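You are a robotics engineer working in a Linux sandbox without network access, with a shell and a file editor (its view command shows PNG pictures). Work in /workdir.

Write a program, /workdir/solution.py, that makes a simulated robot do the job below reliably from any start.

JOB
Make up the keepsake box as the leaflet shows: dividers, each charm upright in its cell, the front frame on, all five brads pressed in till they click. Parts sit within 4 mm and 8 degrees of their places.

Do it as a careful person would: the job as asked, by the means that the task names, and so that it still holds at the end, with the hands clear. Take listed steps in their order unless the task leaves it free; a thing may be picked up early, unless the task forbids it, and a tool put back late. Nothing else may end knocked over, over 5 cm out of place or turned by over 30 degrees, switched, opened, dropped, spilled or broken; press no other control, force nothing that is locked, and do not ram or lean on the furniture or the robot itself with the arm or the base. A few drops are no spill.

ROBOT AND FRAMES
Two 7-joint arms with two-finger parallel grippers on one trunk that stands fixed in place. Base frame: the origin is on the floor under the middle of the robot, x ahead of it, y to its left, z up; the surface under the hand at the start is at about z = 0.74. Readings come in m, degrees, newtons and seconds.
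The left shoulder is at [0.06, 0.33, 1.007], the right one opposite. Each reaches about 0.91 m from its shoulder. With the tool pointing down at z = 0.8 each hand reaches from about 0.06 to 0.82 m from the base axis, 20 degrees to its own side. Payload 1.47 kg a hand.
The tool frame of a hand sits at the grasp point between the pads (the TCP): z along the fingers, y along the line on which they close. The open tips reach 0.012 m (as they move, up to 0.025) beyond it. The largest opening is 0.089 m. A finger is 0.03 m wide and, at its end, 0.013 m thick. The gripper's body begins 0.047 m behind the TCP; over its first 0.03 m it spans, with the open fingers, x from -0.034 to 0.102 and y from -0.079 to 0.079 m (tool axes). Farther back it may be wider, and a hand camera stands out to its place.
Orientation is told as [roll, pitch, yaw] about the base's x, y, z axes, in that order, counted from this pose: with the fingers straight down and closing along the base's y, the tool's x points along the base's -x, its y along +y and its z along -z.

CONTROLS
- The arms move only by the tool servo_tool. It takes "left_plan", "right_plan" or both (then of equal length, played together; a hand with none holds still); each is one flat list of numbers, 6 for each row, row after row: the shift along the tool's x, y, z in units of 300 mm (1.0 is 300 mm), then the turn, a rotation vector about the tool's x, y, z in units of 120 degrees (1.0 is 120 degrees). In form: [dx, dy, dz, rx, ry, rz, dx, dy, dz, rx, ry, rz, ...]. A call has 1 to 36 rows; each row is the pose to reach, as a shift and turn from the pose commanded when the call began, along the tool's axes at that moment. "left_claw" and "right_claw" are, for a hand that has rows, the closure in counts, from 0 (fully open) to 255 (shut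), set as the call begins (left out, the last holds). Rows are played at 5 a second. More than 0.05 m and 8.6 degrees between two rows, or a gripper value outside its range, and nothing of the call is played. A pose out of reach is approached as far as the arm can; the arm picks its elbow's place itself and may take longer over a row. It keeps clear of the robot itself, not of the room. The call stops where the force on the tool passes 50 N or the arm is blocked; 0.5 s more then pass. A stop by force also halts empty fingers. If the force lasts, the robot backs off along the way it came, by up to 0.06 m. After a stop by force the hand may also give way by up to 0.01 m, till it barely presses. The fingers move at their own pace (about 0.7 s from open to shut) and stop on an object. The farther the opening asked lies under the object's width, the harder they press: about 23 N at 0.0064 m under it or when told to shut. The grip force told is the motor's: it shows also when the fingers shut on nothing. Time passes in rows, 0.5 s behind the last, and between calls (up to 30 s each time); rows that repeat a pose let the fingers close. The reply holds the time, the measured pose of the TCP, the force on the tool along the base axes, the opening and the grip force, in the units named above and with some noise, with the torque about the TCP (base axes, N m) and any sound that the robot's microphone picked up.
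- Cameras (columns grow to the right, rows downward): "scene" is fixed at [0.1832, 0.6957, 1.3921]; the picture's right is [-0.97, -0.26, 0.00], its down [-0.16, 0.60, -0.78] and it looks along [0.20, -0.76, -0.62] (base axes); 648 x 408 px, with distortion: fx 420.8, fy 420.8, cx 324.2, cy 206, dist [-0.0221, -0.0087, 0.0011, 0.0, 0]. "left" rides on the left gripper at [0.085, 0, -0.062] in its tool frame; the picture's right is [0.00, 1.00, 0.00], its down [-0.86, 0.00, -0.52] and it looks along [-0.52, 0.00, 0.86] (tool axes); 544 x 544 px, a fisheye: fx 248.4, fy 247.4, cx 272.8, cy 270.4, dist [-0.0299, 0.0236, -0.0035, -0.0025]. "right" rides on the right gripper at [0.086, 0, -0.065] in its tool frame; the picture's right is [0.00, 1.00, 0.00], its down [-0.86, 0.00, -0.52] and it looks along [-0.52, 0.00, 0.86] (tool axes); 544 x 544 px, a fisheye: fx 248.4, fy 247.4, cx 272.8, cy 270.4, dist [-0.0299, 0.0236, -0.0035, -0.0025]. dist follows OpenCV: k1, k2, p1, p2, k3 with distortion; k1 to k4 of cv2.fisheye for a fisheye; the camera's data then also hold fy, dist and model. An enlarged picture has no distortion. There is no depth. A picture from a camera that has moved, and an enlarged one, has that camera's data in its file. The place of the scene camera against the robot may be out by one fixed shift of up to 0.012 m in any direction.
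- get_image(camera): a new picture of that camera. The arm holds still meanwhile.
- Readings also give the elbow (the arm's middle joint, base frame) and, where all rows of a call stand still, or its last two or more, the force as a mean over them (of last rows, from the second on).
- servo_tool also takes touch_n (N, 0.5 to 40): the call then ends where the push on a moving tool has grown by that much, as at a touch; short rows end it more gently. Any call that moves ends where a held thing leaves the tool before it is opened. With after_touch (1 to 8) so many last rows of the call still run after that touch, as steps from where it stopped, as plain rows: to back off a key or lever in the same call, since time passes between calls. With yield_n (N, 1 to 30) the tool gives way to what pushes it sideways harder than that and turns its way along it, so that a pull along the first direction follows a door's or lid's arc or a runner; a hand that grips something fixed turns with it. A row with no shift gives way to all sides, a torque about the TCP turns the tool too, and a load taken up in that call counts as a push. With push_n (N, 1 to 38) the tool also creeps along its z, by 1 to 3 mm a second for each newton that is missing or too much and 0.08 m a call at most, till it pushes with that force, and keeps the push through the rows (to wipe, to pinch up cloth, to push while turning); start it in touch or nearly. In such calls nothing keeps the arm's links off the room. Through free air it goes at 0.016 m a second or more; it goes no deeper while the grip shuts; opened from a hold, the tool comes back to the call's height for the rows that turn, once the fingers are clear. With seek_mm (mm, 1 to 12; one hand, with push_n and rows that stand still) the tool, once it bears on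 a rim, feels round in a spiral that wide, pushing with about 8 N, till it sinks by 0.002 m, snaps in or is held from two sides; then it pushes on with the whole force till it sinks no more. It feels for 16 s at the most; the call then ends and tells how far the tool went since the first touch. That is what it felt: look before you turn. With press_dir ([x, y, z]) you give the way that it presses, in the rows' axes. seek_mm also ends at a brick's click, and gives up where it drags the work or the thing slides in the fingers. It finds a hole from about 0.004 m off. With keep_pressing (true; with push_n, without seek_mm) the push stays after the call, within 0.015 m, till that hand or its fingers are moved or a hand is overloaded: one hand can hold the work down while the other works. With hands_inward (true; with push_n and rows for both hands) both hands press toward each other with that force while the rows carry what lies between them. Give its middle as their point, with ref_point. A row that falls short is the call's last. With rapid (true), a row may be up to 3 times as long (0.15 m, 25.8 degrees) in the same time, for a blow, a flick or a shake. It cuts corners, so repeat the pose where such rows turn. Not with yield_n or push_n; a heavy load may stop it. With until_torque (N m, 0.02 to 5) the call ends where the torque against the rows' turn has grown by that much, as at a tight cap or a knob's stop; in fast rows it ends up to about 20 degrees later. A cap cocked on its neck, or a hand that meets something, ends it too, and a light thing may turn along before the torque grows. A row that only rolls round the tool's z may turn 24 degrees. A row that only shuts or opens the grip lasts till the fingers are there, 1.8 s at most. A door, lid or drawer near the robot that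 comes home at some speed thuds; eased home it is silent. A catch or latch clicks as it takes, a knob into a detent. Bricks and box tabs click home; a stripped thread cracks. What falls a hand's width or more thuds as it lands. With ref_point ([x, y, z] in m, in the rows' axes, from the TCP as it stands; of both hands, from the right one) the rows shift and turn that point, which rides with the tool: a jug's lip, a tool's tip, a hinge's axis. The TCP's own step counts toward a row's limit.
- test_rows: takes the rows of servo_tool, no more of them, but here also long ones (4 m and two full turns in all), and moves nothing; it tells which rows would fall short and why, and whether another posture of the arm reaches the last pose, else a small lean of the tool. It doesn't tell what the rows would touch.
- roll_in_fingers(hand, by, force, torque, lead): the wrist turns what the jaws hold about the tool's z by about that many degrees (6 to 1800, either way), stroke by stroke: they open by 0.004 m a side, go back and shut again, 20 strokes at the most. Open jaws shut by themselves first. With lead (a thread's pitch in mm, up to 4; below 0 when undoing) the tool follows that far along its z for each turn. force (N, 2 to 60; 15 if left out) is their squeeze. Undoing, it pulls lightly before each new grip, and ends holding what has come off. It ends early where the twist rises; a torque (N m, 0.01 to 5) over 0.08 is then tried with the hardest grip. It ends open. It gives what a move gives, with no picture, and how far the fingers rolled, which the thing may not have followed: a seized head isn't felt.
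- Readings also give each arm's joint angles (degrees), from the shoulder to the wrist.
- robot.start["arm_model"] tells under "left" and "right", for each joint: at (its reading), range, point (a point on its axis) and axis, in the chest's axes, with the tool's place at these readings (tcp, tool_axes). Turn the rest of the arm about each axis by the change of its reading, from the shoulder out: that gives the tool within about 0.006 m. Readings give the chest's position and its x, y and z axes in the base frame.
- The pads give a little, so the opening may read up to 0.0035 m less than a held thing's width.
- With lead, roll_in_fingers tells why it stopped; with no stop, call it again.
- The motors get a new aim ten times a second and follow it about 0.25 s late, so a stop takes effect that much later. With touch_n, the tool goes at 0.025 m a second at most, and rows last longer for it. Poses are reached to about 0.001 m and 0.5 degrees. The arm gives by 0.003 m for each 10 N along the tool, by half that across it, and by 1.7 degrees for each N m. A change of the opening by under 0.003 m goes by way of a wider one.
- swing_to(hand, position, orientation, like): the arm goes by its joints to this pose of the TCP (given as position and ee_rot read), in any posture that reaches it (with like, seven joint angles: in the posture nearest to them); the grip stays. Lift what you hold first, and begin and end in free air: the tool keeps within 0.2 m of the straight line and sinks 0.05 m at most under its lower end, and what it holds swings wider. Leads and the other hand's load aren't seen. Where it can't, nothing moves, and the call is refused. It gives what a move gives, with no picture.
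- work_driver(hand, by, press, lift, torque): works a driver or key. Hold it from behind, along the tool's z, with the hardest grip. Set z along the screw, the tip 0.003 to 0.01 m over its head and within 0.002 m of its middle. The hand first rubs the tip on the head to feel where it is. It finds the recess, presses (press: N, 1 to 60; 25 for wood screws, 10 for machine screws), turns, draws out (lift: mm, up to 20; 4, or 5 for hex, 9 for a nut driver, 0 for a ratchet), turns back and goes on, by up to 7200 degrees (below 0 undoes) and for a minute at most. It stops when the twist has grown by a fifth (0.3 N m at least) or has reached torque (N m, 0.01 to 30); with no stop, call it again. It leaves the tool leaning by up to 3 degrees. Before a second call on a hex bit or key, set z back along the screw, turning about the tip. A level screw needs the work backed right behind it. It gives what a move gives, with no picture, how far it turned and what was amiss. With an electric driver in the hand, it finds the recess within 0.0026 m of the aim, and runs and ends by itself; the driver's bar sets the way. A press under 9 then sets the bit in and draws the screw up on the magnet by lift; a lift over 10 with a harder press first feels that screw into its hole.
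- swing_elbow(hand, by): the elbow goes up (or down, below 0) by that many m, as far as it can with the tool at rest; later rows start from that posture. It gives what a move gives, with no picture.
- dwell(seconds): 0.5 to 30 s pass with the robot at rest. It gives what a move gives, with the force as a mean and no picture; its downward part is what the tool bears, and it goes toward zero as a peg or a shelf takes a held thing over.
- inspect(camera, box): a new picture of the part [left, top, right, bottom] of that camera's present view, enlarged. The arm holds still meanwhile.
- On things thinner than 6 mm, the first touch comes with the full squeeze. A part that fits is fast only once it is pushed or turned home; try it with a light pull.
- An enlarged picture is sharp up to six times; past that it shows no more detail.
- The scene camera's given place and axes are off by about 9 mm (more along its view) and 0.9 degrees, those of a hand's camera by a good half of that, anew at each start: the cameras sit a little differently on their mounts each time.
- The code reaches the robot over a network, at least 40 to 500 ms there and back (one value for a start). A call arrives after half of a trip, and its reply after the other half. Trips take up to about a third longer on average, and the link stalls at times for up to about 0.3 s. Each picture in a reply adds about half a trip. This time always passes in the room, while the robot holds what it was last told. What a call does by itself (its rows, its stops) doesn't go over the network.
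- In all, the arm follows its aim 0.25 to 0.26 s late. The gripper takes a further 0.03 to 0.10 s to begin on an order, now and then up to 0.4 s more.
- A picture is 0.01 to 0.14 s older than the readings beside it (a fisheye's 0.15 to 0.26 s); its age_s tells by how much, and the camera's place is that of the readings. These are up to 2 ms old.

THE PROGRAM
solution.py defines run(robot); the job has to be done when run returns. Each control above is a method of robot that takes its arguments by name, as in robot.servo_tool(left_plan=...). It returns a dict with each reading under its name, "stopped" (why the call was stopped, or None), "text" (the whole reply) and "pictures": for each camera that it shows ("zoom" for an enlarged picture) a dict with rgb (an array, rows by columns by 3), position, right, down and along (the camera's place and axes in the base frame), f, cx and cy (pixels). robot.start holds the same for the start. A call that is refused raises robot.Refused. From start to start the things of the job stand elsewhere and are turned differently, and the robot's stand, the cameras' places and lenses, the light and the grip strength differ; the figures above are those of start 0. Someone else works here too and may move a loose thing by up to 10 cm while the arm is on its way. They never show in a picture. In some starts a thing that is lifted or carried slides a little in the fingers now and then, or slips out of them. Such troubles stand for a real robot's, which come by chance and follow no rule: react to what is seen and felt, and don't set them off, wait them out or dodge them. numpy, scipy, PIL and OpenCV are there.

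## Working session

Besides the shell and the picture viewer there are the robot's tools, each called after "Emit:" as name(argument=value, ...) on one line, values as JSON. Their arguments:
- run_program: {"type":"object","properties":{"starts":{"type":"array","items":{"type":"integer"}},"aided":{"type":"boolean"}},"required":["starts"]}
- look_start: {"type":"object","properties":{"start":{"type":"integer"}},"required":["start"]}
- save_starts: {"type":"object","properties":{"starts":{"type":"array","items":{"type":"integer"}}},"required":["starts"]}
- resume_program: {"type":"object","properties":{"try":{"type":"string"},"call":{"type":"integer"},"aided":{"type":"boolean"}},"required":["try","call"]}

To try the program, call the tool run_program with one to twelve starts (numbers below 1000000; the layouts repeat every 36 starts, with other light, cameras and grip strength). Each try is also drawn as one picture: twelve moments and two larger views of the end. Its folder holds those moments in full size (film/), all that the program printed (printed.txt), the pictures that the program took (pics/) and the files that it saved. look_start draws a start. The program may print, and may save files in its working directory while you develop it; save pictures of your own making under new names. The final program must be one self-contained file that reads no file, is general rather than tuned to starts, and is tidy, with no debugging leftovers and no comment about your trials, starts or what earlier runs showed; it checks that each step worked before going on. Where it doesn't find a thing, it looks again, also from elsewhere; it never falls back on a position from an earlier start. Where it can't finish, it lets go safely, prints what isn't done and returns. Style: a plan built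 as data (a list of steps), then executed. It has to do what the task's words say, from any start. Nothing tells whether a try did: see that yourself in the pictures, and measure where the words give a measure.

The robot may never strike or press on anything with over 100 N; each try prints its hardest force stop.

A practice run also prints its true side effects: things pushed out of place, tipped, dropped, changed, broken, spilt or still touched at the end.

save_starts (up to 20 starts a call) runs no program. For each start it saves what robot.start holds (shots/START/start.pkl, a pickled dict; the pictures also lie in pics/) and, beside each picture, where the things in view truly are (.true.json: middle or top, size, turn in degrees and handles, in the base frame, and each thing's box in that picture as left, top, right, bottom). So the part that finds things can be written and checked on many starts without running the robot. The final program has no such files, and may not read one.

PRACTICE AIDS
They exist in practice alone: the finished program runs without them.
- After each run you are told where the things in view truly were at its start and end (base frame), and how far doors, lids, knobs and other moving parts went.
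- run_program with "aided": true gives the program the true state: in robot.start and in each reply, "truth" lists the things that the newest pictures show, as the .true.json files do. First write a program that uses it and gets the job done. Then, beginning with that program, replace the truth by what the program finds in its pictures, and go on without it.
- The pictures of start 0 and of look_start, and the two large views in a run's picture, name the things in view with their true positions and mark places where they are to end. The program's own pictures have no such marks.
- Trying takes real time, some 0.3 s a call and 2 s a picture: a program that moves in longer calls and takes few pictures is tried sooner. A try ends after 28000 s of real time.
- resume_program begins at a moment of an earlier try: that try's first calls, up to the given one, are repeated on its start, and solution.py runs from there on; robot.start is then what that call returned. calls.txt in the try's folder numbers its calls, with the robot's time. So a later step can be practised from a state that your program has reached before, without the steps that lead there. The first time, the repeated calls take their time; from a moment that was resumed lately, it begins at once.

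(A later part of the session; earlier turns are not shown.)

```bash
cd /workdir; cat src/c_arm.py src/d_hand.py
```

```text
# --------------------------------------------------------------------------------------------------------------- arms

TOOL_DOWN = np.diag([-1.0, 1.0, -1.0, 1.0])
CAMERA = np.array([0.085, 0.0, -0.062])
CAMERA_AIM = unit([-0.36, 0.0, 0.93])
WIDEST, PICK_PLAY, PUT_PLAY = 89 * MM, 12 * MM, 5 * MM
OPENINGS = np.array([0.0, 7.7, 18.7, 32.8, 46.9, 68.2, 88.8]) * MM
CLAW_COUNTS = np.array([251, 230, 200, 160, 120, 60, 0])
TIP_REACH = np.array([25.0, 25.2, 25.3, 24.7, 23.4, 19.4, 12.2]) * MM


def tip_reach(opening):
    """How far the fingertips reach beyond the TCP."""
    return float(np.interp(opening, OPENINGS, TIP_REACH))


def hand_blocks(opening):
    """The fingers, their links and the gripper's body, in the tool frame."""
    inner, tip = opening / 2 / MM, tip_reach(opening) / MM
    blocks = [block((-34, 34), (-60, 60), (-150, -47))]
    for side in (-1, 1):
        blocks.append(block((-15, 15), (side * inner, side * (inner + 13)), (tip - 40, tip)))
        blocks.append(block((-19, 19), (side * inner, side * (inner + 35)), (-70, tip - 36)))
    return blocks


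def finger_balls(width, play=0.0):
    """Small balls (x, y, z, radius in the tool frame) on the room that the fingers sweep as they open by the play."""
    inner, outer, tip = width / 2 / MM, (width + play) / 2 / MM + 13, tip_reach(width) / MM
    return np.array([(x, side * y, tip - z, 0.5) for side in (-1, 1) for x in np.linspace(-14.5, 14.5, 7)
                     for y in np.linspace(inner + 0.5, outer - 0.5, 4) for z in (0.5, 8, 17, 28)
                     if z < 1 or abs(x) > 14 or y > outer - 1]) * MM


def body_balls(width):
    """Balls that enclose the fingers' links, the gripper's body, its camera and the wrist."""
    inner, tip = width / 2 / MM, tip_reach(width) / MM
    balls = [(0, 0, -z, 50) for z in (100, 150, 200, 250)]
    balls += [(85, 0, -64, 24), (62, 0, -95, 22), (40, 0, -125, 22), (-50, 0, -135, 30)]
    for side in (-1, 1):
        balls += [(0, side * (inner + 15), tip - 52, 20), (0, side * 48, -78, 32)]
    return np.array(balls) * MM


def clearance(tools, balls, obstacles, enough=0.03):
    """For each tool pose, how far the balls that ride on it keep from the obstacles, as far as that is under enough."""
    tools = np.asarray(tools).reshape(-1, 4, 4)
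    middle = (balls[:, :3].min(axis=0) + balls[:, :3].max(axis=0)) / 2
    reach = (np.linalg.norm(balls[:, :3] - middle, axis=1) + balls[:, 3]).max()
    middles = tools[:, :3, :3] @ middle + tools[:, :3, 3]
    centres = np.vstack([balls[:, :3].T, np.ones(len(balls))]).astype(np.float32)
    least = np.full(len(tools), enough)
    for obstacle in obstacles:
        near = (obstacle.distance(middles) < reach + least) & (least > -5 * MM)
        if near.any():
            local = (inverse(obstacle.pose) @ tools[near])[:, :3].transpose(1, 0, 2).astype(np.float32) @ centres
            least[near] = np.minimum(least[near], (obstacle.distance_within(local) - balls[:, 3]).min(axis=1))
    return least


class Kinematics:
    """An arm's joints, for many postures at once."""

    def __init__(self, model, chest):
        self.zero, self.limits = np.radians(model["at"]), np.radians(model["range"])
        self.points = apply(chest, model["point"])
        self.axes = unit(model["axis"]) @ chest[:3, :3].T
        self.tool = chest @ pose(model["tcp"], Rotation.from_matrix(np.array(model["tool_axes"]).T).as_matrix())
        self.shoulder = self.points[0]
        self.screws = np.zeros((7, 4, 4))
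        self.screws[:, :3, :3] = np.cross(np.eye(3), self.axes[:, None])
        self.screws[:, :3, 3] = np.cross(self.points, self.axes)

    def forward(self, joints):
        """The tool's poses, and each joint's point and axis."""
        angles = (joints - self.zero)[..., None, None]
        chain = np.eye(4) + np.sin(angles) * self.screws + (1 - np.cos(angles)) * (self.screws @ self.screws)
        for joint in range(1, 7):
            chain[:, joint] = chain[:, joint - 1] @ chain[:, joint]
        points, axes = ((chain[..., :3, :3] @ vectors[..., None])[..., 0] for vectors in (self.points, self.axes))
        return chain[:, -1] @ self.tool, points + chain[..., :3, 3], axes

    def solve(self, targets):
        """Elbow-up postures for the tool poses, and how many degrees each keeps from a limit (below 0: no reach)."""
        targets = np.asarray(targets)
        wrist = targets[:, :3, 3] - 0.25 * targets[:, :3, 2] - self.shoulder
        joints = np.tile(np.radians([0.0, 10, 0, 115, 0, 55, 0]), (len(targets), 1))
        joints[:, 0] = np.arctan2(wrist[:, 1], wrist[:, 0]) * self.axes[0, 2]
        tool, _, axes = self.forward(joints)
        joints[:, 6] = np.arctan2((np.cross(tool[:, :3, 0], targets[:, :3, 0]) * axes[:, 6]).sum(axis=1),
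                                  (tool[:, :3, 0] * targets[:, :3, 0]).sum(axis=1))
        ease = np.array([1, 1, 0.05, 1, 0.5, 1, 1])
        short = np.ones(len(targets), bool)
        for _ in range(16):
            tool, points, axes = self.forward(joints[short])
            twist = np.cross(tool[:, :3, :3], targets[short, :3, :3], axis=1).sum(axis=2) / 2
            error = np.concatenate([targets[short, :3, 3] - tool[:, :3, 3], 0.3 * twist], axis=1)
            slopes = np.concatenate([np.cross(axes, tool[:, None, :3, 3] - points), 0.3 * axes], axis=2)
            weighted = slopes * ease[:, None]
            system = weighted.transpose(0, 2, 1) @ slopes + 2e-4 * np.eye(6)
            step = (weighted @ np.linalg.solve(system, error[..., None]))[..., 0]
            joints[short] += step * np.minimum(1, 0.35 / np.maximum(np.abs(step).max(axis=1, keepdims=True), 1e-9))
            short[short] = np.linalg.norm(error, axis=1) > 0.5 * MM
            if not short.any():
                break
        joints[:, 6] = (joints[:, 6] + np.pi) % (2 * np.pi) - np.pi
        room = np.degrees(np.minimum(joints - self.limits[:, 0], self.limits[:, 1] - joints))
        room[:, 3] = np.minimum(room[:, 3], np.degrees(joints[:, 3]) - 35)
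        room[:, 4] = 80 - np.degrees(np.abs(joints[:, 4]))
        return joints, np.where(short, -1.0, room.min(axis=1))


class Hand:
    """One arm with its gripper and camera. All hands share one dict of the newest readings."""

    def __init__(self, robot, name, readings):
        self.robot, self.name, self.readings = robot, name, readings
        chest = pose(readings["chest position"], Rotation.from_matrix(np.array(readings["chest axes"]).T).as_matrix())
        self.arm = Kinematics(readings["arm_model"][name], chest)
        self.lens = readings["pictures"][name]
        axes = Rotation.from_matrix(np.array([self.lens[axis] for axis in ("right", "down", "along")]).T).as_matrix()
        self.mount = inverse(self.tool) @ pose(self.lens["position"], axes)
        self.white = np.full(3, 200.0)
        self.aim = self.tool
        self.claw = 0
        self.load = None

    def read(self, what):
        return self.readings[f"{self.name}_{what}"]

    @property
    def tool(self):
        return pose(self.read("position")) @ turn("xyz", self.read("ee_rot")) @ TOOL_DOWN

    @property
    def joints(self):
        return np.radians(self.read("joint angles"))

    @property
    def opening(self):
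        return self.read("width")

    def balls(self):
        """Balls in the tool frame that stand for the hand, at its present and its ordered opening, and for its load."""
        ordered = np.interp(self.claw, CLAW_COUNTS[::-1], OPENINGS[::-1]) if self.load is None else self.opening
        groups = [balls(width) for width in {self.opening, ordered} for balls in (finger_balls, body_balls)]
        if self.load is not None:
            shape, held = self.load
            groups.append(np.column_stack([apply(held, shape.outline), np.zeros(len(shape.outline))]))
        return np.concatenate(groups)

    def call(self, control, **arguments):
        try:
            reply = getattr(self.robot, control)(**arguments)
        except self.robot.Refused as refusal:
            raise Trouble(f"{control} was refused: {refusal}") from None
        self.readings.update(reply)
        return reply

    def play(self, poses, **options):
        """Goes through the poses, a row for each. Gives the last reply; its "stopped" tells of a stop."""
        for first in range(0, len(poses), 36):
            plan = []
            for target in poses[first:first + 36]:
                step = inverse(self.aim) @ target
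                plan += [*(step[:3, 3] / 0.3), *(Rotation.from_matrix(step[:3, :3]).as_rotvec(degrees=True) / 120)]
            reply = self.call("servo_tool", **{f"{self.name}_plan": [float(value) for value in plan],
                                               f"{self.name}_claw": self.claw}, **options)
            self.aim = self._commanded(poses[first:first + 36], reply["stopped"], "push_n" in options)
            if reply["stopped"]:
                break
        return reply

    def _commanded(self, poses, stopped, pushed):
        """The pose that the controller holds after a call, from which the next rows count."""
        aim, tool = poses[-1].copy(), self.tool
        if stopped and "measured" in stopped:
            aim = tool
        elif stopped:
            stretch = [between(a, b, share) for a, b in zip([self.aim, *poses], poses) for share in np.linspace(0, 1, 21)]
            aim = min(stretch, key=lambda option: np.linalg.norm(option[:3, 3] - tool[:3, 3]))
        elif pushed:
            aim[2, 3] = tool[2, 3]
        distance, angle = gap(aim, tool)
        return aim if distance < 6 * MM and angle < 2.5 else tool

    def rows_to(self, target, pace=0.03, start=None):
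        start = self.aim if start is None else start
        distance, angle = gap(start, target)
        count = int(max(1, np.ceil(distance / pace), np.ceil(angle / 7)))
        return [between(start, target, (row + 1) / count) for row in range(count)]

    def glide(self, target, pace=0.03, **options):
        """Goes to the pose on a straight line, by the pace each row."""
        return self.play(self.rows_to(target, pace) + [target], **options)

    def swing(self, target, joints):
        angles = Rotation.from_matrix((target @ TOOL_DOWN)[:3, :3]).as_euler("xyz", degrees=True)
        reply = self.call("swing_to", hand=self.name, position=target[:3, 3].tolist(), orientation=angles.tolist(),
                          like=np.degrees(joints).tolist())
        self.aim = self.tool if reply["stopped"] else target
        return reply

    def set_opening(self, opening):
        """Sets the opening that the fingers take with the next rows."""
        self.claw = 255 if opening <= 0 else int(round(np.interp(opening, OPENINGS, CLAW_COUNTS)))

    def grip(self, opening, rows=3):
        self.set_opening(opening)
        return self.play([self.aim] * rows)

    def view_of(self, picture):
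        tool = self.tool
        return View(picture, tool, self.mount, self.white, [solid.moved(tool) for solid in hand_blocks(self.opening)])

    def look(self):
        return self.view_of(self.call("get_image", camera=self.name)["pictures"][self.name])

    def look_closely(self, points):
        """An enlarged picture of the part of the view that holds the points."""
        wide = self.view_of(self.lens)
        pixels = wide.project(points)
        low, high = pixels.min(axis=0), pixels.max(axis=0)
        half = np.clip((high - low).max() / 2 + 8, 45, 170)
        middle = np.clip((low + high) / 2, half + 20, wide.size - half - 20)
        box = [int(value) for value in (*(middle - half), *(middle + half))]
        return self.view_of(self.call("inspect", camera=self.name, box=box)["pictures"]["zoom"])
```

```bash
cd /workdir; cat src/e_shapes.py src/f1_vision.py
```

```text
# ------------------------------------------------------------------------------------------------------------- shapes

class Solid:
    """A convex body, given by its corners."""

    def __init__(self, corners):
        self.corners = np.array(corners, float)
        self.hull = ConvexHull(self.corners)
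        self.planes = np.unique(np.round(self.hull.equations, 6), axis=0)
        low, high = self.corners.min(axis=0), self.corners.max(axis=0)
        self.block = Block(pose((low + high) / 2), (high - low) / 2)

    def depth(self, points):
        """How deep the points lie inside; below 0 outside."""
        return -(points @ self.planes[:, :3].T + self.planes[:, 3]).max(axis=-1)

    def hides(self, points, eye):
        outside = points @ self.planes[:, :3].T + self.planes[:, 3]
        closing = (points - eye) @ self.planes[:, :3].T
        share = outside / np.where(np.abs(closing) < 1e-12, 1e-12, closing)
        enter = np.where(closing > 0, share, 0).max(axis=-1)
        return np.maximum(enter, 0) < np.where(closing < 0, share, 1).min(axis=-1)

    def edges(self, spacing):
        """Samples along the edges: the point, the edge's direction and the normals of the two faces that meet."""
        hull, samples = self.hull, []
        for face, others in enumerate(hull.neighbors):
            for other in others[others > face]:
                first, second = hull.equations[[face, other], :3]
                if first @ second < 0.9999:
                    start, end = hull.points[np.intersect1d(hull.simplices[face], hull.simplices[other])]
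                    count = int(np.ceil(np.linalg.norm(end - start) / spacing))
                    samples += [(start + (end - start) * (index + 0.5) / count, unit(end - start), first, second)
                                for index in range(count)]
        return np.array(samples)


def cuboid(x, y, z):
    return Solid(block(x, y, z).corners())


def lathe(profile, centre=(0, 0), sides=24):
    """A round body from (radius, height) pairs in millimetres."""
    angles = np.arange(sides) * 2 * np.pi / sides
    return Solid(np.array([(centre[0] + radius * np.cos(angle), centre[1] + radius * np.sin(angle), height)
                           for radius, height in profile for angle in angles]) * MM)


def ring(outer, inner, z):
    """Four bars round a window; the half sizes and heights are in millimetres."""
    (x, y), (u, v) = outer, inner
    return [cuboid((side * u, side * x), (-y, y), z) for side in (-1, 1)] + [
        cuboid((-u, u), (side * v, side * y), z) for side in (-1, 1)]


class Pinch:
    """The ways to hold a part by one pair of faces: tool poses in its frame, by attitude and by spot on the pads.

    The faces are given by their middle, the way across them (degrees from y), their distance and their size, in
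    millimetres. A hold has to cover the least share of what the best one covers."""

    def __init__(self, middle, across, width, size, tilts, least, cost=0.0, clear_of=()):
        self.width = width * MM
        spots = np.array([(x, 0, z) for x in np.linspace(-0.5, 0.5, 9) * size[0]
                          for z in np.linspace(-0.5, 0.5, 21) * size[1]]) * MM
        offsets = np.array([shift(aside * MM, 0, depth * MM) for aside in (0, -5, 5, -10, 10)
                            for depth in np.arange(1.5 - size[1] / 2, size[1] / 2 + 5, 1.5)])
        tips = np.array([turn("y", tilt) @ TOOL_DOWN @ turn("z", flip) for tilt in tilts for flip in (0, 180)])
        tips = tips[:, None] @ offsets
        on_pad = (spots - tips[:, :, None, :3, 3]) @ tips[:, :, :3, :3]
        share = ((np.abs(on_pad[..., 0]) < 13.5 * MM) & (on_pad[..., 2] < -0.5 * MM)).mean(axis=-1)
        share /= share.max()
        self.tools = pose(np.array(middle) * MM) @ turn("z", across) @ tips @ shift(z=-tip_reach(self.width))
        room = clearance(self.tools, finger_balls(self.width, PICK_PLAY), [solid.block for solid in clear_of])
        excess = 15 * np.abs(offsets[:, 0, 3]) + 100 * np.maximum(offsets[:, 2, 3] - size[1] / 2 * MM, 0)
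        self.costs = np.where((share >= least) & (room.reshape(share.shape) > 1 * MM),
                              cost + 1.5 * (1 - share) + excess, np.inf)


@dataclass
class Shape:
    """What a kind of part looks like and how it is handled."""
    solids: list
    pinches: list = ()
    turns: int = 1                  # it looks the same after so many even turns about its z
    rests: list = (np.eye(4),)      # the attitudes in which it lies still
    drop: float = 0.0               # how far above its place it may be let go
    trimmings: list = ()            # further solids, which only hide things
    likeness_turns: int = 2
    holes: np.ndarray = field(default_factory=lambda: np.zeros((0, 3)))
    hole_radius: float = 0.0

    def __post_init__(self):
        self.corners = np.concatenate([solid.corners for solid in self.solids])
        self.middle = (self.corners.min(axis=0) + self.corners.max(axis=0)) / 2
        self.radius = np.linalg.norm(self.corners - self.middle, axis=1).max()
        self.spins = np.array([turn("z", 360 * index / self.turns) for index in range(self.turns)])
        edges = []
        for solid in self.solids:
            samples = solid.edges(max(1.2 * MM, self.radius / 35))
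            point, _, first, second = samples.transpose(1, 0, 2)
            probes = point + 0.1 * MM * np.array([first - second, second - first, first + second])
            buried = [(other.depth(probes) > 0).any(axis=0) for other in self.solids if other is not solid]
            edges.append(samples[~np.any(buried, axis=0)] if buried else samples)
        self.edges = np.concatenate(edges)
        self.outline = self.edges[::max(1, len(self.edges) // 120), 0]

    def blocks(self, place):
        return [solid.block.moved(place) for solid in self.solids]

    def resting(self, attitude, point):
        """The pose in which the part has this attitude and lies on a level support, its middle over the point."""
        corners = apply(attitude, self.corners)
        return pose(point - [*apply(attitude, self.middle)[:2], corners[:, 2].min()]) @ attitude


# ------------------------------------------------------------------------------------------------------------ the kit

BOX_TOP, BOX_FLOOR, FRAME_SEAT, FRAME_TOP = 21 * MM, 5 * MM, 17 * MM, 33 * MM
BOX_HALF = np.array([89, 101]) * MM
CELL_PITCH = np.array([49, 57]) * MM
HOLES = np.array([(82, 0), (82, 94), (82, -94), (-82, 94), (-82, -94)]) * MM
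BOX_HOLES = np.column_stack([HOLES, np.full(5, BOX_TOP)])


def box_shape():
    solids = ring(BOX_HALF / MM, (75, 87), (0, 21)) + ring((75, 87), (71, 83), (0, 19))
    return Shape(solids + [cuboid((-71, 71), (-83, 83), (0, 5))], holes=BOX_HOLES, hole_radius=2.3 * MM)


def divider_shape(length, notch, whole, notched, across):
    """A strip on edge: whole over one range of heights, notched over the other. It lies along x, turned by across."""
    stretches = [(-length / 2, -notch - 3), (3 - notch, notch - 3), (notch + 3, length / 2)]
    bars = [cuboid((-length / 2, length / 2), (-2.5, 2.5), whole)] + [cuboid(x, (-2.5, 2.5), notched) for x in stretches]
    pinch = Pinch((0, 0, 9), across, 5, (30, 10), range(-30, 31, 10), least=0.6)
    flat = turn("z", across) @ turn("x", 90)
    return Shape([Solid(apply(turn("z", across), bar.corners)) for bar in bars], [pinch], turns=2,
                 rests=[np.eye(4), flat @ turn("z", -across)], drop=2 * MM)


def charm_shape():
    plate, stem = cuboid((-21, 21), (-25, 25), (0, 3)), cuboid((-14, 14), (-14, 14), (3, 24))
    tilts = (0, -10, 10, -20, 20, -30, 30, -40, 40, -50, 50, -65, 65, -80, 80)
    pinches = [Pinch((0, 0, 13.5), across, 28, (28, 21), tilts, least=0.22, clear_of=[plate]) for across in (0, 90)]
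    pinches += [Pinch((0, 0, 1.5), across, width, (30, 3), (120, 135, 150, 180, 210, 225, 240), least=0.4, cost=2)
                for across, width in ((0, 50), (90, 42))]
    sides = [turn(axis, sign * angle) for axis, angle in (("y", 108), ("x", 118)) for sign in (-1, 1)]
    return Shape([plate, stem], pinches, rests=[np.eye(4), *sides, turn("x", 180)], drop=6 * MM,
                 trimmings=[lathe([(12, 24), (12, 26)], sides=8)])


def frame_shape():
    solids = ring((93.5, 105.5), (69, 81), (4, 16)) + ring((93.5, 105.5), (89.5, 101.5), (0, 4))
    middles = [((side * 81.25, along, 10), 90) for side in (-1, 1) for along in (-28.5, 28.5)]
    middles += [((along, side * 93.25, 10), 0) for side in (-1, 1) for along in (-24.5, 24.5)]
    pinches = [Pinch(middle, across, 24.5, (30, 12), range(-30, 31, 15), least=0.5) for middle, across in middles]
    return Shape(solids, pinches, drop=6 * MM, holes=np.column_stack([HOLES, np.full(5, 16 * MM)]), hole_radius=3 * MM)


BRAD_TILTS = (-10, -5, 5, 10, *range(-105, 106, 15))


def brad_shape(head, pinches, turns):
    pin = lathe([(2, 0), (2, -19), (1.2, -20)], sides=12)
    pinches = [*pinches, Pinch((0, 0, -12), 0, 4, (1, 14), range(120, 241, 15), least=0.6, cost=1.5, clear_of=head)]
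    return Shape([*head, pin], pinches, turns, rests=[np.eye(4), turn("y", 75), turn("y", 180)], drop=6 * MM, likeness_turns=turns)


def brass_shape():
    head = lathe([(9, 0), (9, 5), (8.2, 7.1), (6, 8.8), (3, 9.7), (0, 10)])
    return brad_shape([head], [Pinch((0, 0, 3), 0, 18, (3, 6), BRAD_TILTS, least=0.55)], turns=24)


def flower_shape():
    petals = [lathe([(4.5, 0), (4.5, 8.5), (3.5, 10)], apply(turn("z", angle), (8, 0, 0))[:2], sides=12)
              for angle in range(0, 360, 60)]
    return brad_shape(petals, [Pinch((0, 0, 4.5), 0, 22.9, (9, 9), BRAD_TILTS, least=0.5),
                               Pinch((0, 0, 4.5), 90, 25, (3, 9), BRAD_TILTS, least=0.6, cost=0.8)], turns=6)


BOX, CHARM, FRAME, BRASS, FLOWER = box_shape(), charm_shape(), frame_shape(), brass_shape(), flower_shape()
LONG = divider_shape(173, 28.5, whole=(0, 7), notched=(7, 14), across=90)
SHORT = divider_shape(149, 24.5, whole=(7, 14), notched=(0, 7), across=0)
STRIP = Shape([cuboid((-12, 12), (-105.5, 105.5), (0, 22))], turns=2)


# ------------------------------------------------------------------------------------------------------------- seeing

def brightness(rgb):
    return np.log(rgb.astype(np.float32).mean(axis=-1) + 6)


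def spot_box(view, height):
    """The rough pose of the box, whose pale rim stands out from the mat on all four sides."""
    chart = Chart(shift(view.eye[0] + 0.1, view.eye[1], height + BOX_TOP), 0.42, 2.5 * MM)
    image = chart.draw(view, brightness(view.rgb))
    seen = view.shows(chart.points).astype(np.float32)
    half = np.round(BOX_HALF / chart.step).astype(int)
    best = (-np.inf, None)
    for angle in range(-90, 90, 3):
        spin = cv2.getRotationMatrix2D(tuple(map(float, chart.reach[::-1])), -angle, 1)
        turned, valid = (cv2.warpAffine(layer, spin, chart.shape[::-1]) for layer in (image, seen))
        score = 0
        for axis in (0, 1):
            size = (3, half[1 - axis] * 2 // 3)[::1 if axis else -1]
            bands, whole = cv2.blur(turned, size), cv2.blur(valid, size) > 0.8
            for side, along in itertools.product((-1, 1), (-2, 0, 2)):
                def band(layer, outward):
                    return np.roll(layer, (side * (half[axis] + outward), along * half[1 - axis] // 3), (axis, 1 - axis))
                step = np.clip(band(bands, -3) - band(bands, 3), -0.3, 0.3)
                score = score + step * (band(whole, -3) & band(whole, 3))
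        cell = np.unravel_index(score.argmax(), score.shape)
        if score[cell] > best[0]:
            offset = (chart.reach - cell) * chart.step
            best = (score[cell], chart.plane @ turn("z", angle) @ shift(*offset, -BOX_TOP))
    return best[1], best[0]


def hole_centre(view, plane, radius):
    """The pixel of the middle of a dark hole near the plane's origin, or None."""
    chart = Chart(plane, radius + 4 * MM, 0.2 * MM)
    if not view.shows(chart.points[::10, ::10]).all():
        return None
    image = chart.draw(view).mean(axis=-1)
    cells = np.stack(np.indices(chart.shape), axis=-1)
    middle = chart.reach.astype(float)
    for _ in range(5):
        distance = np.linalg.norm(cells - middle, axis=-1) * chart.step
        wood = np.median(image[(distance > radius + 1.2 * MM) & (distance < radius + 2.4 * MM)])
        dark = np.percentile(image[distance < radius], 30)
        if dark > 0.8 * wood:
            return None
        weight = np.clip(((wood - image) / (wood - dark) - 0.25) / 0.4, 0, 1) * (distance < radius + 1.4 * MM)
        middle = (weight[..., None] * cells).sum(axis=(0, 1)) / weight.sum()
    found_radius = np.sqrt(weight.sum() / np.pi) * chart.step
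    return view.project(chart.point(middle)) if 0.7 * radius < found_radius < 1.4 * radius else None


def spot_holes(view, guess, holes, radius, slack):
    """Finds a pattern of holes up to the slack from where the guess puts it. Gives {index: pixel}."""
    plane = guess @ shift(z=holes[0, 2])
    chart = Chart(plane, np.abs(holes[:, :2]).max() * 1.2 + slack + 0.01, 0.6 * MM)
    image = chart.draw(view, brightness(view.rgb))
    size = 2 * int(radius / chart.step * 1.7) + 1
    closed = cv2.morphologyEx(image, cv2.MORPH_CLOSE, cv2.getStructuringElement(cv2.MORPH_ELLIPSE, (size, size)))
    spots = cv2.GaussianBlur(np.minimum(closed - image, 0.6), (0, 0), radius / chart.step * 0.6)
    spots = np.maximum(spots - cv2.blur(spots, (2 * size, 2 * size)), 0) * view.shows(chart.points)
    loose = cv2.dilate(spots, np.ones((3, 3), np.uint8))
    span = int(slack / chart.step)
    give = min(1.0, slack / 0.02)
    best = (-1, None)
    for scale, angle in itertools.product(1 + give * np.linspace(-0.09, 0.09, 13), give * np.linspace(-6, 6, 13)):
        cells = np.round(chart.reach - scale * apply(turn("z", angle), holes)[:, :2] / chart.step).astype(int)
        total = sum(np.sqrt(loose[row - span:row + span + 1, column - span:column + span + 1]) for row, column in cells)
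        offset = np.unravel_index(total.argmax(), total.shape)
        if total[offset] > best[0]:
            best = (total[offset], cells + offset - span)
    found = {index: hole_centre(view, pose(chart.point(cell), plane[:3, :3]), radius) for index, cell in enumerate(best[1])}
    return {index: pixel for index, pixel in found.items() if pixel is not None}


def fit_holes(sightings, guess, holes, doubt, mounted=False):
    """The pose of a pattern of holes from (view, {index: pixel}) pairs; with mounted, the camera's mount as well.

    Gives the pose, the mount and the typical misfit in metres."""
    first_mount = sightings[0][0].mount
    doubt = np.array([*doubt, *([0.012] * 3 + [0.02] * 3 if mounted else [])])

    def misfit(change):
        points = apply(guess @ nudge(change[:6] * doubt[:6]), holes)
        errors = []
        for view, found in sightings:
            if mounted:
                view.remount(first_mount @ nudge(change[6:] * doubt[6:]))
            for index, pixel in found.items():
                metres_a_pixel = np.linalg.norm(points[index] - view.eye) / view.focal[0]
                errors += list((view.project(points[index]) - pixel) * metres_a_pixel / (0.15 * MM))
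        return np.array([*errors, *change])

    rough = least_squares(misfit, np.zeros(len(doubt))).x
    change = least_squares(misfit, rough, loss="cauchy", f_scale=3).x
    errors = misfit(change)[:-len(doubt)]
    return guess @ nudge(change[:6] * doubt[:6]), sightings[0][0].mount, np.percentile(np.abs(errors), 75) * 0.15 * MM
```

```bash
cd /workdir; cat src/f2_parts.py src/f3_kinds.py src/g_room.py src/h_planner.py
```

```text
@dataclass(frozen=True)
class Colour:
    """Ranges of hue (degrees) and of its depth, and the greatest brightness, in the terms of tones()."""
    hue: float
    spread: float
    depth: tuple
    brightest: float = 1.0

    def likeness(self, tone):
        light, red, green = np.moveaxis(tone, -1, 0)
        depth = np.hypot(red, green)
        astray = np.abs((np.degrees(np.arctan2(green, red)) - self.hue + 180) % 360 - 180)
        slopes = ((self.spread - astray) / (0.7 * self.spread), (depth - self.depth[0]) / (0.3 * self.depth[0]),
                  (self.depth[1] - depth) / 0.1, (self.brightest - light) / 0.3)
        return np.prod([np.clip(0.5 + slope, 0, 1) for slope in slopes], axis=0)


@dataclass(eq=False)
class Kind:
    name: str
    shape: Shape
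    colours: list
    icon: str = ""

    def likeness(self, tone):
        return np.max([colour.likeness(tone) for colour in self.colours], axis=0)


def shadow(shape, place, eye, chart):
    """The cells of a chart that the part covers, as seen from the eye."""
    cover = np.zeros(chart.shape, np.uint8)
    eye = apply(inverse(chart.plane), eye)
    for solid in shape.solids:
        rays = apply(inverse(chart.plane) @ place, solid.corners) - eye
        cells = chart.reach - (eye - rays * eye[2] / rays[:, 2:])[:, :2] / chart.step
        cv2.fillConvexPoly(cover, cv2.convexHull(np.round(16 * cells[:, ::-1]).astype(np.int32)), 1, shift=4)
    return cover


def match(shape, places, eye, chart, image):
    """Slides the part's outline in each of the poses over a chart of likeness. Gives (score, pose), best first."""
    band = int(np.ceil(max(4 * MM, shape.radius / 12) / chart.step))
    patch = Chart(chart.plane, 1.35 * shape.radius + band * chart.step, chart.step)
    padded = cv2.copyMakeBorder(image.astype(np.float32), *[patch.reach[0]] * 4, cv2.BORDER_CONSTANT, value=0)
    found = []
    for place in places:
        cover = shadow(shape, place, eye, patch)
        around = cv2.dilate(cover, np.ones((2 * band + 1,) * 2, np.uint8)) - cover
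        model = cover.astype(np.float32) - 0.7 * around
        scores = cv2.matchTemplate(padded, model.astype(np.float32), cv2.TM_CCORR) / max(cover.sum(), 1)
        cell = np.unravel_index(scores.argmax(), scores.shape)
        found.append((scores[cell], pose(chart.point(cell) - chart.plane[:3, 3]) @ place))
    return sorted(found, key=lambda option: -option[0])


def edge_marks(kind, view, place, reach):
    """Looks across each edge that the view should show, as far as the reach, for the nearest step in colour.

    Gives the edge points, the directions across them, how far along those the steps lie and how clear they are."""
    shape, eye = kind.shape, apply(inverse(place), view.eye)
    point, along, first, second = shape.edges.transpose(1, 0, 2)
    sight = unit(eye - point)
    facing = np.sort([(first * sight).sum(axis=1), (second * sight).sum(axis=1)], axis=0)
    rim = (facing[0] < 0) & (facing[1] > 0)
    crease = (facing[0] > 0.12) & ((first * second).sum(axis=1) < 0.5)
    chosen = np.flatnonzero((rim | crease) & (np.abs((along * sight).sum(axis=1)) < 0.93))
    lifted = point[chosen] + 0.2 * MM * (first + second)[chosen]
    hidden = np.any([solid.hides(lifted, eye) for solid in [*shape.solids, *shape.trimmings]], axis=0)
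    chosen = chosen[~hidden & view.shows(apply(place, lifted))]
    across = unit(np.cross(along[chosen], sight[chosen]))
    across *= np.where((across * (first + second)[chosen]).sum(axis=1, keepdims=True) < 0, -1, 1)
    points, across, along = apply(place, point[chosen]), across @ place[:3, :3].T, along[chosen] @ place[:3, :3].T
    if not len(points):
        return points, across, np.zeros(0), np.zeros(0)
    step = max(reach / 12, 0.6 * view.grain(points))
    offsets = np.arange(-17, 18) * step
    probes = points[:, None] + offsets[:, None] * across[:, None]
    rgb = sum(view.sample(view.project(probes + aside * along[:, None])) / 3 for aside in (-0.5 * MM, 0, 0.5 * MM))
    tone = tones(rgb, view.white)
    rise = tone[:, 4:] + tone[:, 3:-1] - tone[:, 1:-3] - tone[:, :-4]
    steep = np.linalg.norm(rise * (0.5, 1.2, 1.2), axis=-1)[:, 1:-1]
    like = kind.likeness(tone)
    within, beyond, offsets = like[:, :-6], like[:, 6:], offsets[3:-3]
    clear = np.tanh(steep / 0.15) * (0.2 + 0.8 * within) * np.where(rim[chosen, None], 1 - 0.5 * beyond, 0.2 + 0.8 * beyond)
    peaks = (steep[:, 1:-1] >= steep[:, :-2]) & (steep[:, 1:-1] > steep[:, 2:])
    merit = clear[:, 1:-1] * peaks * np.exp(-(offsets[1:-1] / reach) ** 2)
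    rows, best = np.arange(len(points)), merit.argmax(axis=1) + 1
    before, at, after = (steep[rows, best + side] for side in (-1, 0, 1))
    finer = np.clip(0.5 * (after - before) / np.maximum(2 * at - before - after, 1e-6), -0.5, 0.5)
    return points, across, offsets[best] + finer * step, clear[rows, best] * (merit.max(axis=1) > 0)


def fit_edges(kind, views, guess, doubt=(0.01, 0.01, 0.01, 0.3, 0.3, 0.3), reaches=(5, 3.5, 2.5, 1.6, 1, 1), axes=None):
    """Moves the guess till the part's edges lie on those in the views. Gives the pose and how well they agree (0 to 1).

    The doubt is that of the guess: three shifts and three turns, along the given axes or else the base's."""
    place = guess
    prior = np.kron(np.eye(2), np.eye(3) if axes is None else axes.T) / np.array(doubt)[:, None]
    for reach in np.array(reaches) * MM:
        middle = apply(place, kind.shape.middle)
        points, across, offsets, clear = (np.concatenate(part) for part in zip(*(
            edge_marks(kind, view, place, reach) for view in views)))
        slopes = np.hstack([across, np.cross(points - middle, across)])
        moved = np.array([*(middle - apply(guess, kind.shape.middle)),
                          *Rotation.from_matrix(place[:3, :3] @ guess[:3, :3].T).as_rotvec()])
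        change, misses = np.zeros(6), offsets
        for tolerance in (reach, reach / 2, reach / 4):
            weights = clear / (1 + (misses / tolerance) ** 2) ** 2 / (1.5 * reach) ** 2
            change = np.linalg.solve(slopes.T * weights @ slopes + prior.T @ prior,
                                     slopes.T * weights @ offsets - prior.T @ prior @ moved)
            misses = offsets - slopes @ change
        place = pose(middle) @ nudge(change) @ pose(-middle) @ place
    agreement = np.minimum(clear / 0.5, 1) * np.exp(-(misses / (0.5 * MM)) ** 2)
    return place, agreement.sum() / max(len(agreement), 20)


def locate(kind, views, point, reach, floor, known=()):
    """The pose of a part that lies on the floor's height within reach of the point, and how well the views agree."""
    shape, view = kind.shape, views[-1]
    chart = Chart(pose((*point[:2], floor + 5 * MM)), reach + shape.radius, max(0.6 * MM, shape.radius / 50))
    image = kind.likeness(tones(chart.draw(view), view.white)) * view.shows(chart.points)
    guesses = list(known)
    for rest in shape.rests:
        upright = rest[2, 2] ** 2 > 0.9
        yaws = np.arange(0, 360 / (shape.likeness_turns if upright else 1), min(15, 0.5 / shape.radius))
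        places = [shape.resting(turn("z", yaw) @ rest, np.array([*point[:2], floor])) for yaw in yaws]
        guesses += match(shape, places, view.eye, chart, image)[:3]
    guesses = [place for _, place in sorted(guesses, key=lambda guess: -guess[0])[:7]]
    fits = [fit_edges(kind, views, guess) for guess in guesses]
    return max(fits, key=lambda fit: fit[1])


WALNUT, GOLD = Colour(36, 9, (0.22, 0.63), -0.72), Colour(47, 6.5, (0.54, 2))
LONG_DIVIDER, SHORT_DIVIDER = Kind("long divider", LONG, [WALNUT]), Kind("short divider", SHORT, [WALNUT])
FRONT_FRAME = Kind("front frame", FRAME, [Colour(24, 9, (0.16, 0.55))])
BRAD_STRIP = Kind("brad strip", STRIP, [Colour(38, 5.5, (0.26, 0.54))])
BRASS_BRAD = Kind("brass brad", BRASS, [GOLD])
FLOWER_BRAD = Kind("flower brad", FLOWER, [Colour(-1, 12, (0.42, 2)), GOLD])
CHARMS = [Kind("snowflake charm", CHARM, [Colour(-140, 18, (0.22, 2))]),
          Kind("balloon charm", CHARM, [Colour(49, 8, (0.5, 2))]),
          Kind("bird charm", CHARM, [Colour(100, 26, (0.18, 2))]),
          Kind("cat charm", CHARM, [Colour(-16, 16, (0.17, 0.5))]),
          Kind("heart charm", CHARM, [Colour(3, 11, (0.42, 2))]),
          Kind("birdcage charm", CHARM, [Colour(44, 11, (0.125, 0.34))]),
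          Kind("key charm", CHARM, [Colour(179, 20, (0.2, 2))]),
          Kind("flower charm", CHARM, [Colour(-76, 32, (0.15, 2))]),
          Kind("camera charm", CHARM, [Colour(30, 7.5, (0.57, 2))])]


# ------------------------------------------------------------------------------------------------------ getting about

ATTITUDES = np.array([turn("z", way) @ turn("y", tilt) @ turn("z", yaw - way) @ TOOL_DOWN for tilt in (0, 14, 28, 40)
                      for way in (range(0, 360, 45) if tilt else [0]) for yaw in range(0, 360, 30)])


def furniture(box):
    """The table, the mat, the wall and, with room to spare, the leaflet that leans behind the box."""
    leaflet = block((0, 60), (-195, 255), (0, 305)).moved(shift(0.132, 0, -0.009) @ turn("y", 28))
    solids = [block((-240, 360), (-1500, 600), (-60, -9)), block((-211, 112), (-360, 362), (-9, 0)),
              block((350, 500), (-1500, 1500), (-60, 1500)), leaflet]
    return [solid.moved(box) for solid in solids]


def slant(tools):
    """The angle in degrees between the fingers and straight down."""
    return np.degrees(np.arccos(np.clip(-tools[..., 2, 2], -1, 1)))


def viewpoint(hand, point, distance, obstacles, earlier=(), leaning=False):
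    """The cost and the tool pose of the handiest look at the point from a side that the earlier tool poses lack."""
    tools = ATTITUDES.copy()
    tools[:, :3, 3] = point - tools[:, :3, :3] @ (CAMERA + CAMERA_AIM * distance)
    joints, margin = hand.arm.solve(tools)
    steepness = np.degrees(np.arccos(-(tools[:, :3, :3] @ CAMERA_AIM)[:, 2]))
    cost = np.abs(joints - hand.joints).max(axis=1) / 4 + ((steepness - 22) / 22) ** 2
    cost += (slant(tools) / 40) ** 2 * (not leaning) + np.maximum(0, 1 - margin / 20)
    for other in earlier:
        apart = np.degrees(np.arccos(np.clip((tools[:, :3, :3] * other[:3, :3]).sum(axis=1), -1, 1)))
        cost += 3 * np.maximum(0, 1 - apart[:, 0] / 80) + 4 * leaning * np.maximum(0, 1 - apart[:, 2] / 40)
    free = (margin > 4) & (clearance(tools, hand.balls(), obstacles) > 0.02)
    cost = np.where(free, cost, np.inf)
    return cost.min(), tools[cost.argmin()]


def joint_way(arm, first, last):
    shares = np.linspace(0, 1, 41)
    return shares, arm.forward(first + shares[:, None] * (last - first))[0]


def stays_clear(poses, balls, obstacles, margin):
    """Whether a way keeps the margin; near its ends it need keep no more than the ends do."""
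    room = clearance(poses, balls, obstacles, margin)
    needed = np.interp(np.linspace(0, 1, len(poses)), (0, 0.2, 0.8, 1), (room[0], margin, margin, room[-1]))
    return (room >= needed - 2 * MM).all()


def route(arm, start, goal, balls, obstacles, margin):
    """Rows that lead from one tool pose to another, in reach and clear of the obstacles; None if there are none."""
    shares, poses = joint_way(arm, *arm.solve([start, goal])[0])
    for end, index, weight in ((start, 0, 1 - shares), (goal, -1, shares)):
        error = Rotation.from_matrix(end[:3, :3] @ poses[index, :3, :3].T).as_rotvec()
        poses[:, :3, :3] = Rotation.from_rotvec(weight[:, None] * error).as_matrix() @ poses[:, :3, :3]
    flat = np.array([start[:2, 3], goal[:2, 3]]) - arm.shoulder[:2]
    radius = np.interp(shares, (0, 1), np.linalg.norm(flat, axis=1))
    bearing = np.interp(shares, (0, 1), np.arctan2(flat[:, 1], flat[:, 0]))
    height = np.interp(shares, (0, 1), (start[2, 3], goal[2, 3]))
    bulge = np.minimum(1, 6 * np.minimum(shares, 1 - shares))
    detours = itertools.product((0, 0.03, 0.07, 0.12, 0.2, -0.04, -0.1), (0, 0.015, 0.04, 0.08, 0.15))
    for inward, lift in sorted(detours, key=lambda detour: abs(detour[0]) + 3 * detour[1]):
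        poses[:, 0, 3] = arm.shoulder[0] + (radius - inward * bulge) * np.cos(bearing)
        poses[:, 1, 3] = arm.shoulder[1] + (radius - inward * bulge) * np.sin(bearing)
        poses[:, 2, 3] = height + lift * bulge
        if stays_clear(poses, balls, obstacles, margin) and (arm.solve(poses[3:-3:2])[1] > 0).all():
            return paced(poses)
    return None


def paced(poses, pace=0.038, turn_pace=7.8):
    """The same way in rows of even effort."""
    steps = [gap(a, b) for a, b in zip(poses, poses[1:])]
    effort = np.cumsum([0] + [max(distance / pace, angle / turn_pace, 1e-6) for distance, angle in steps])
    places = np.interp(np.linspace(0, effort[-1], int(effort[-1]) + 2)[1:], effort, np.arange(len(poses)))
    return [between(poses[int(place)], poses[min(int(place) + 1, len(poses) - 1)], place % 1) for place in places]


def travel(hand, goal, obstacles):
    """Takes the hand, and what it holds, to a tool pose through free air."""
    balls = hand.balls()
    joints = hand.arm.solve([goal])[0][0]
    far = np.abs(joints - hand.joints).max() > np.radians(15)
    if far and hand.load is None and stays_clear(joint_way(hand.arm, hand.joints, joints)[1], balls, obstacles, 0.03):
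        hand.swing(goal, joints)
    else:
        rows = route(hand.arm, hand.aim, goal, balls, obstacles, 0.012)
        if rows is None:
            raise Trouble("there is no clear way for the arm")
        hand.play(rows + [goal])
    distance, angle = gap(hand.tool, goal)
    if distance > 6 * MM or angle > 3:
        raise Trouble(f"the {hand.name} hand did not get to where it was sent ({hand.readings['stopped']})")


# ----------------------------------------------------------------------------------------------------- choosing holds

HOVER = 0.055


@dataclass
class Move:
    """One carry: the hand, the width it grips, its pose at the pick, the part's pose in it, and where that goes."""
    hand: Hand
    width: float
    pick: np.ndarray
    held: np.ndarray
    goal: np.ndarray
    final: bool


def hold_costs(hands, shape, pinch, place, obstacles, play, drop, budget):
    """What each hold costs with the part at that place: an array over hands, the part's spins, attitudes and spots.

    Holds that would cost more than the budget are not looked into."""
    tools = place @ shape.spins[:, None, None] @ pinch.tools
    samples = tools[:, :, tools.shape[2] // 10]
    slanted = (slant(samples) / 35) ** 2
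    posture = np.full((len(hands), *slanted.shape), np.inf)
    tried = (slanted < 3.6) & (slanted + pinch.costs.min(axis=1) < budget)
    for index, hand in enumerate(hands if tried.any() else ()):
        margin = hand.arm.solve([*samples[tried], *(shift(z=HOVER) @ samples[tried])])[1].reshape(2, -1).min(axis=0)
        posture[index, tried] = np.where(margin > 3, slanted[tried] + np.maximum(0, 1 - margin / 25), np.inf)
    wanted = posture.min(axis=0)[..., None] + pinch.costs < budget
    fit = np.full(wanted.shape, np.inf)
    for lift in np.arange(0, drop + 1e-6, 2 * MM):
        lifted = shift(z=lift) @ tools[wanted]
        fingers = clearance(lifted, finger_balls(pinch.width, play), obstacles, 2.5 * MM)
        clear = fingers > 0.5 * MM
        body = np.zeros(len(lifted))
        body[clear] = clearance(lifted[clear], body_balls(pinch.width + play), obstacles, 15 * MM)
        cost = 120 * lift + 0.3 * (1 - fingers / (2.5 * MM)) + 0.8 * (1 - body / (15 * MM))
        fit[wanted] = np.where(body > 1 * MM, cost, np.inf)
        wanted &= ~np.isfinite(fit)
    return posture[..., None] + fit


def choose_move(hands, shape, start, goal, obstacles, stages, habits):
    """The first carry on the cheapest way from start to goal, by way of the stages if need be; or None.

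    The habits are an extra cost for each hand."""
    def survey(place, play, drop, budget):
        return [hold_costs(hands, shape, pinch, place, obstacles, play, drop, budget) for pinch in shape.pinches]

    def best_of(costs):
        return np.concatenate([cost.min(axis=1).reshape(len(hands), -1) for cost in costs], axis=1)

    own = np.concatenate([pinch.costs.ravel() for pinch in shape.pinches]) + 1.5
    places, to_go = [goal], np.zeros(1)
    for budget, good in ((1.3, 3.4), (2.6, 5.5), (6, 6.5)):
        picks, puts = survey(start, PICK_PLAY, 0, budget), [survey(goal, PUT_PLAY, shape.drop, budget)]
        first = own + best_of(picks) + np.array(habits)[:, None]
        if (first + best_of(puts[0])).min() < good:
            break
    else:
        places += stages() if np.isfinite(first).any() else []
        puts += [survey(place, PUT_PLAY, 2 * MM, 4.5) for place in places[1:]]
        bests = np.array([best_of(put) for put in puts])
        links = np.array([(own + best + bests).min(axis=(1, 2)) for best in bests])
        to_go = np.array([0.0, *links[1:, 0]])
        for _ in range(2):
            to_go = np.minimum(to_go, (links + to_go).min(axis=1))
    totals = np.array([first + best_of(put) + rest for put, rest in zip(puts, to_go)])
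    if not np.isfinite(totals).any():
        return None
    target, hand, hold = np.unravel_index(totals.argmin(), totals.shape)
    holds = [(index, *cell) for index, pinch in enumerate(shape.pinches) for cell in np.ndindex(pinch.costs.shape)]
    index, attitude, spot = holds[hold]
    pinch = shape.pinches[index]
    here, there = (shape.spins[costs[index][hand, :, attitude, spot].argmin()] for costs in (picks, puts[target]))
    tool = pinch.tools[attitude, spot]
    return Move(hands[hand], pinch.width, start @ here @ tool, inverse(tool), places[target] @ there, target == 0)
```

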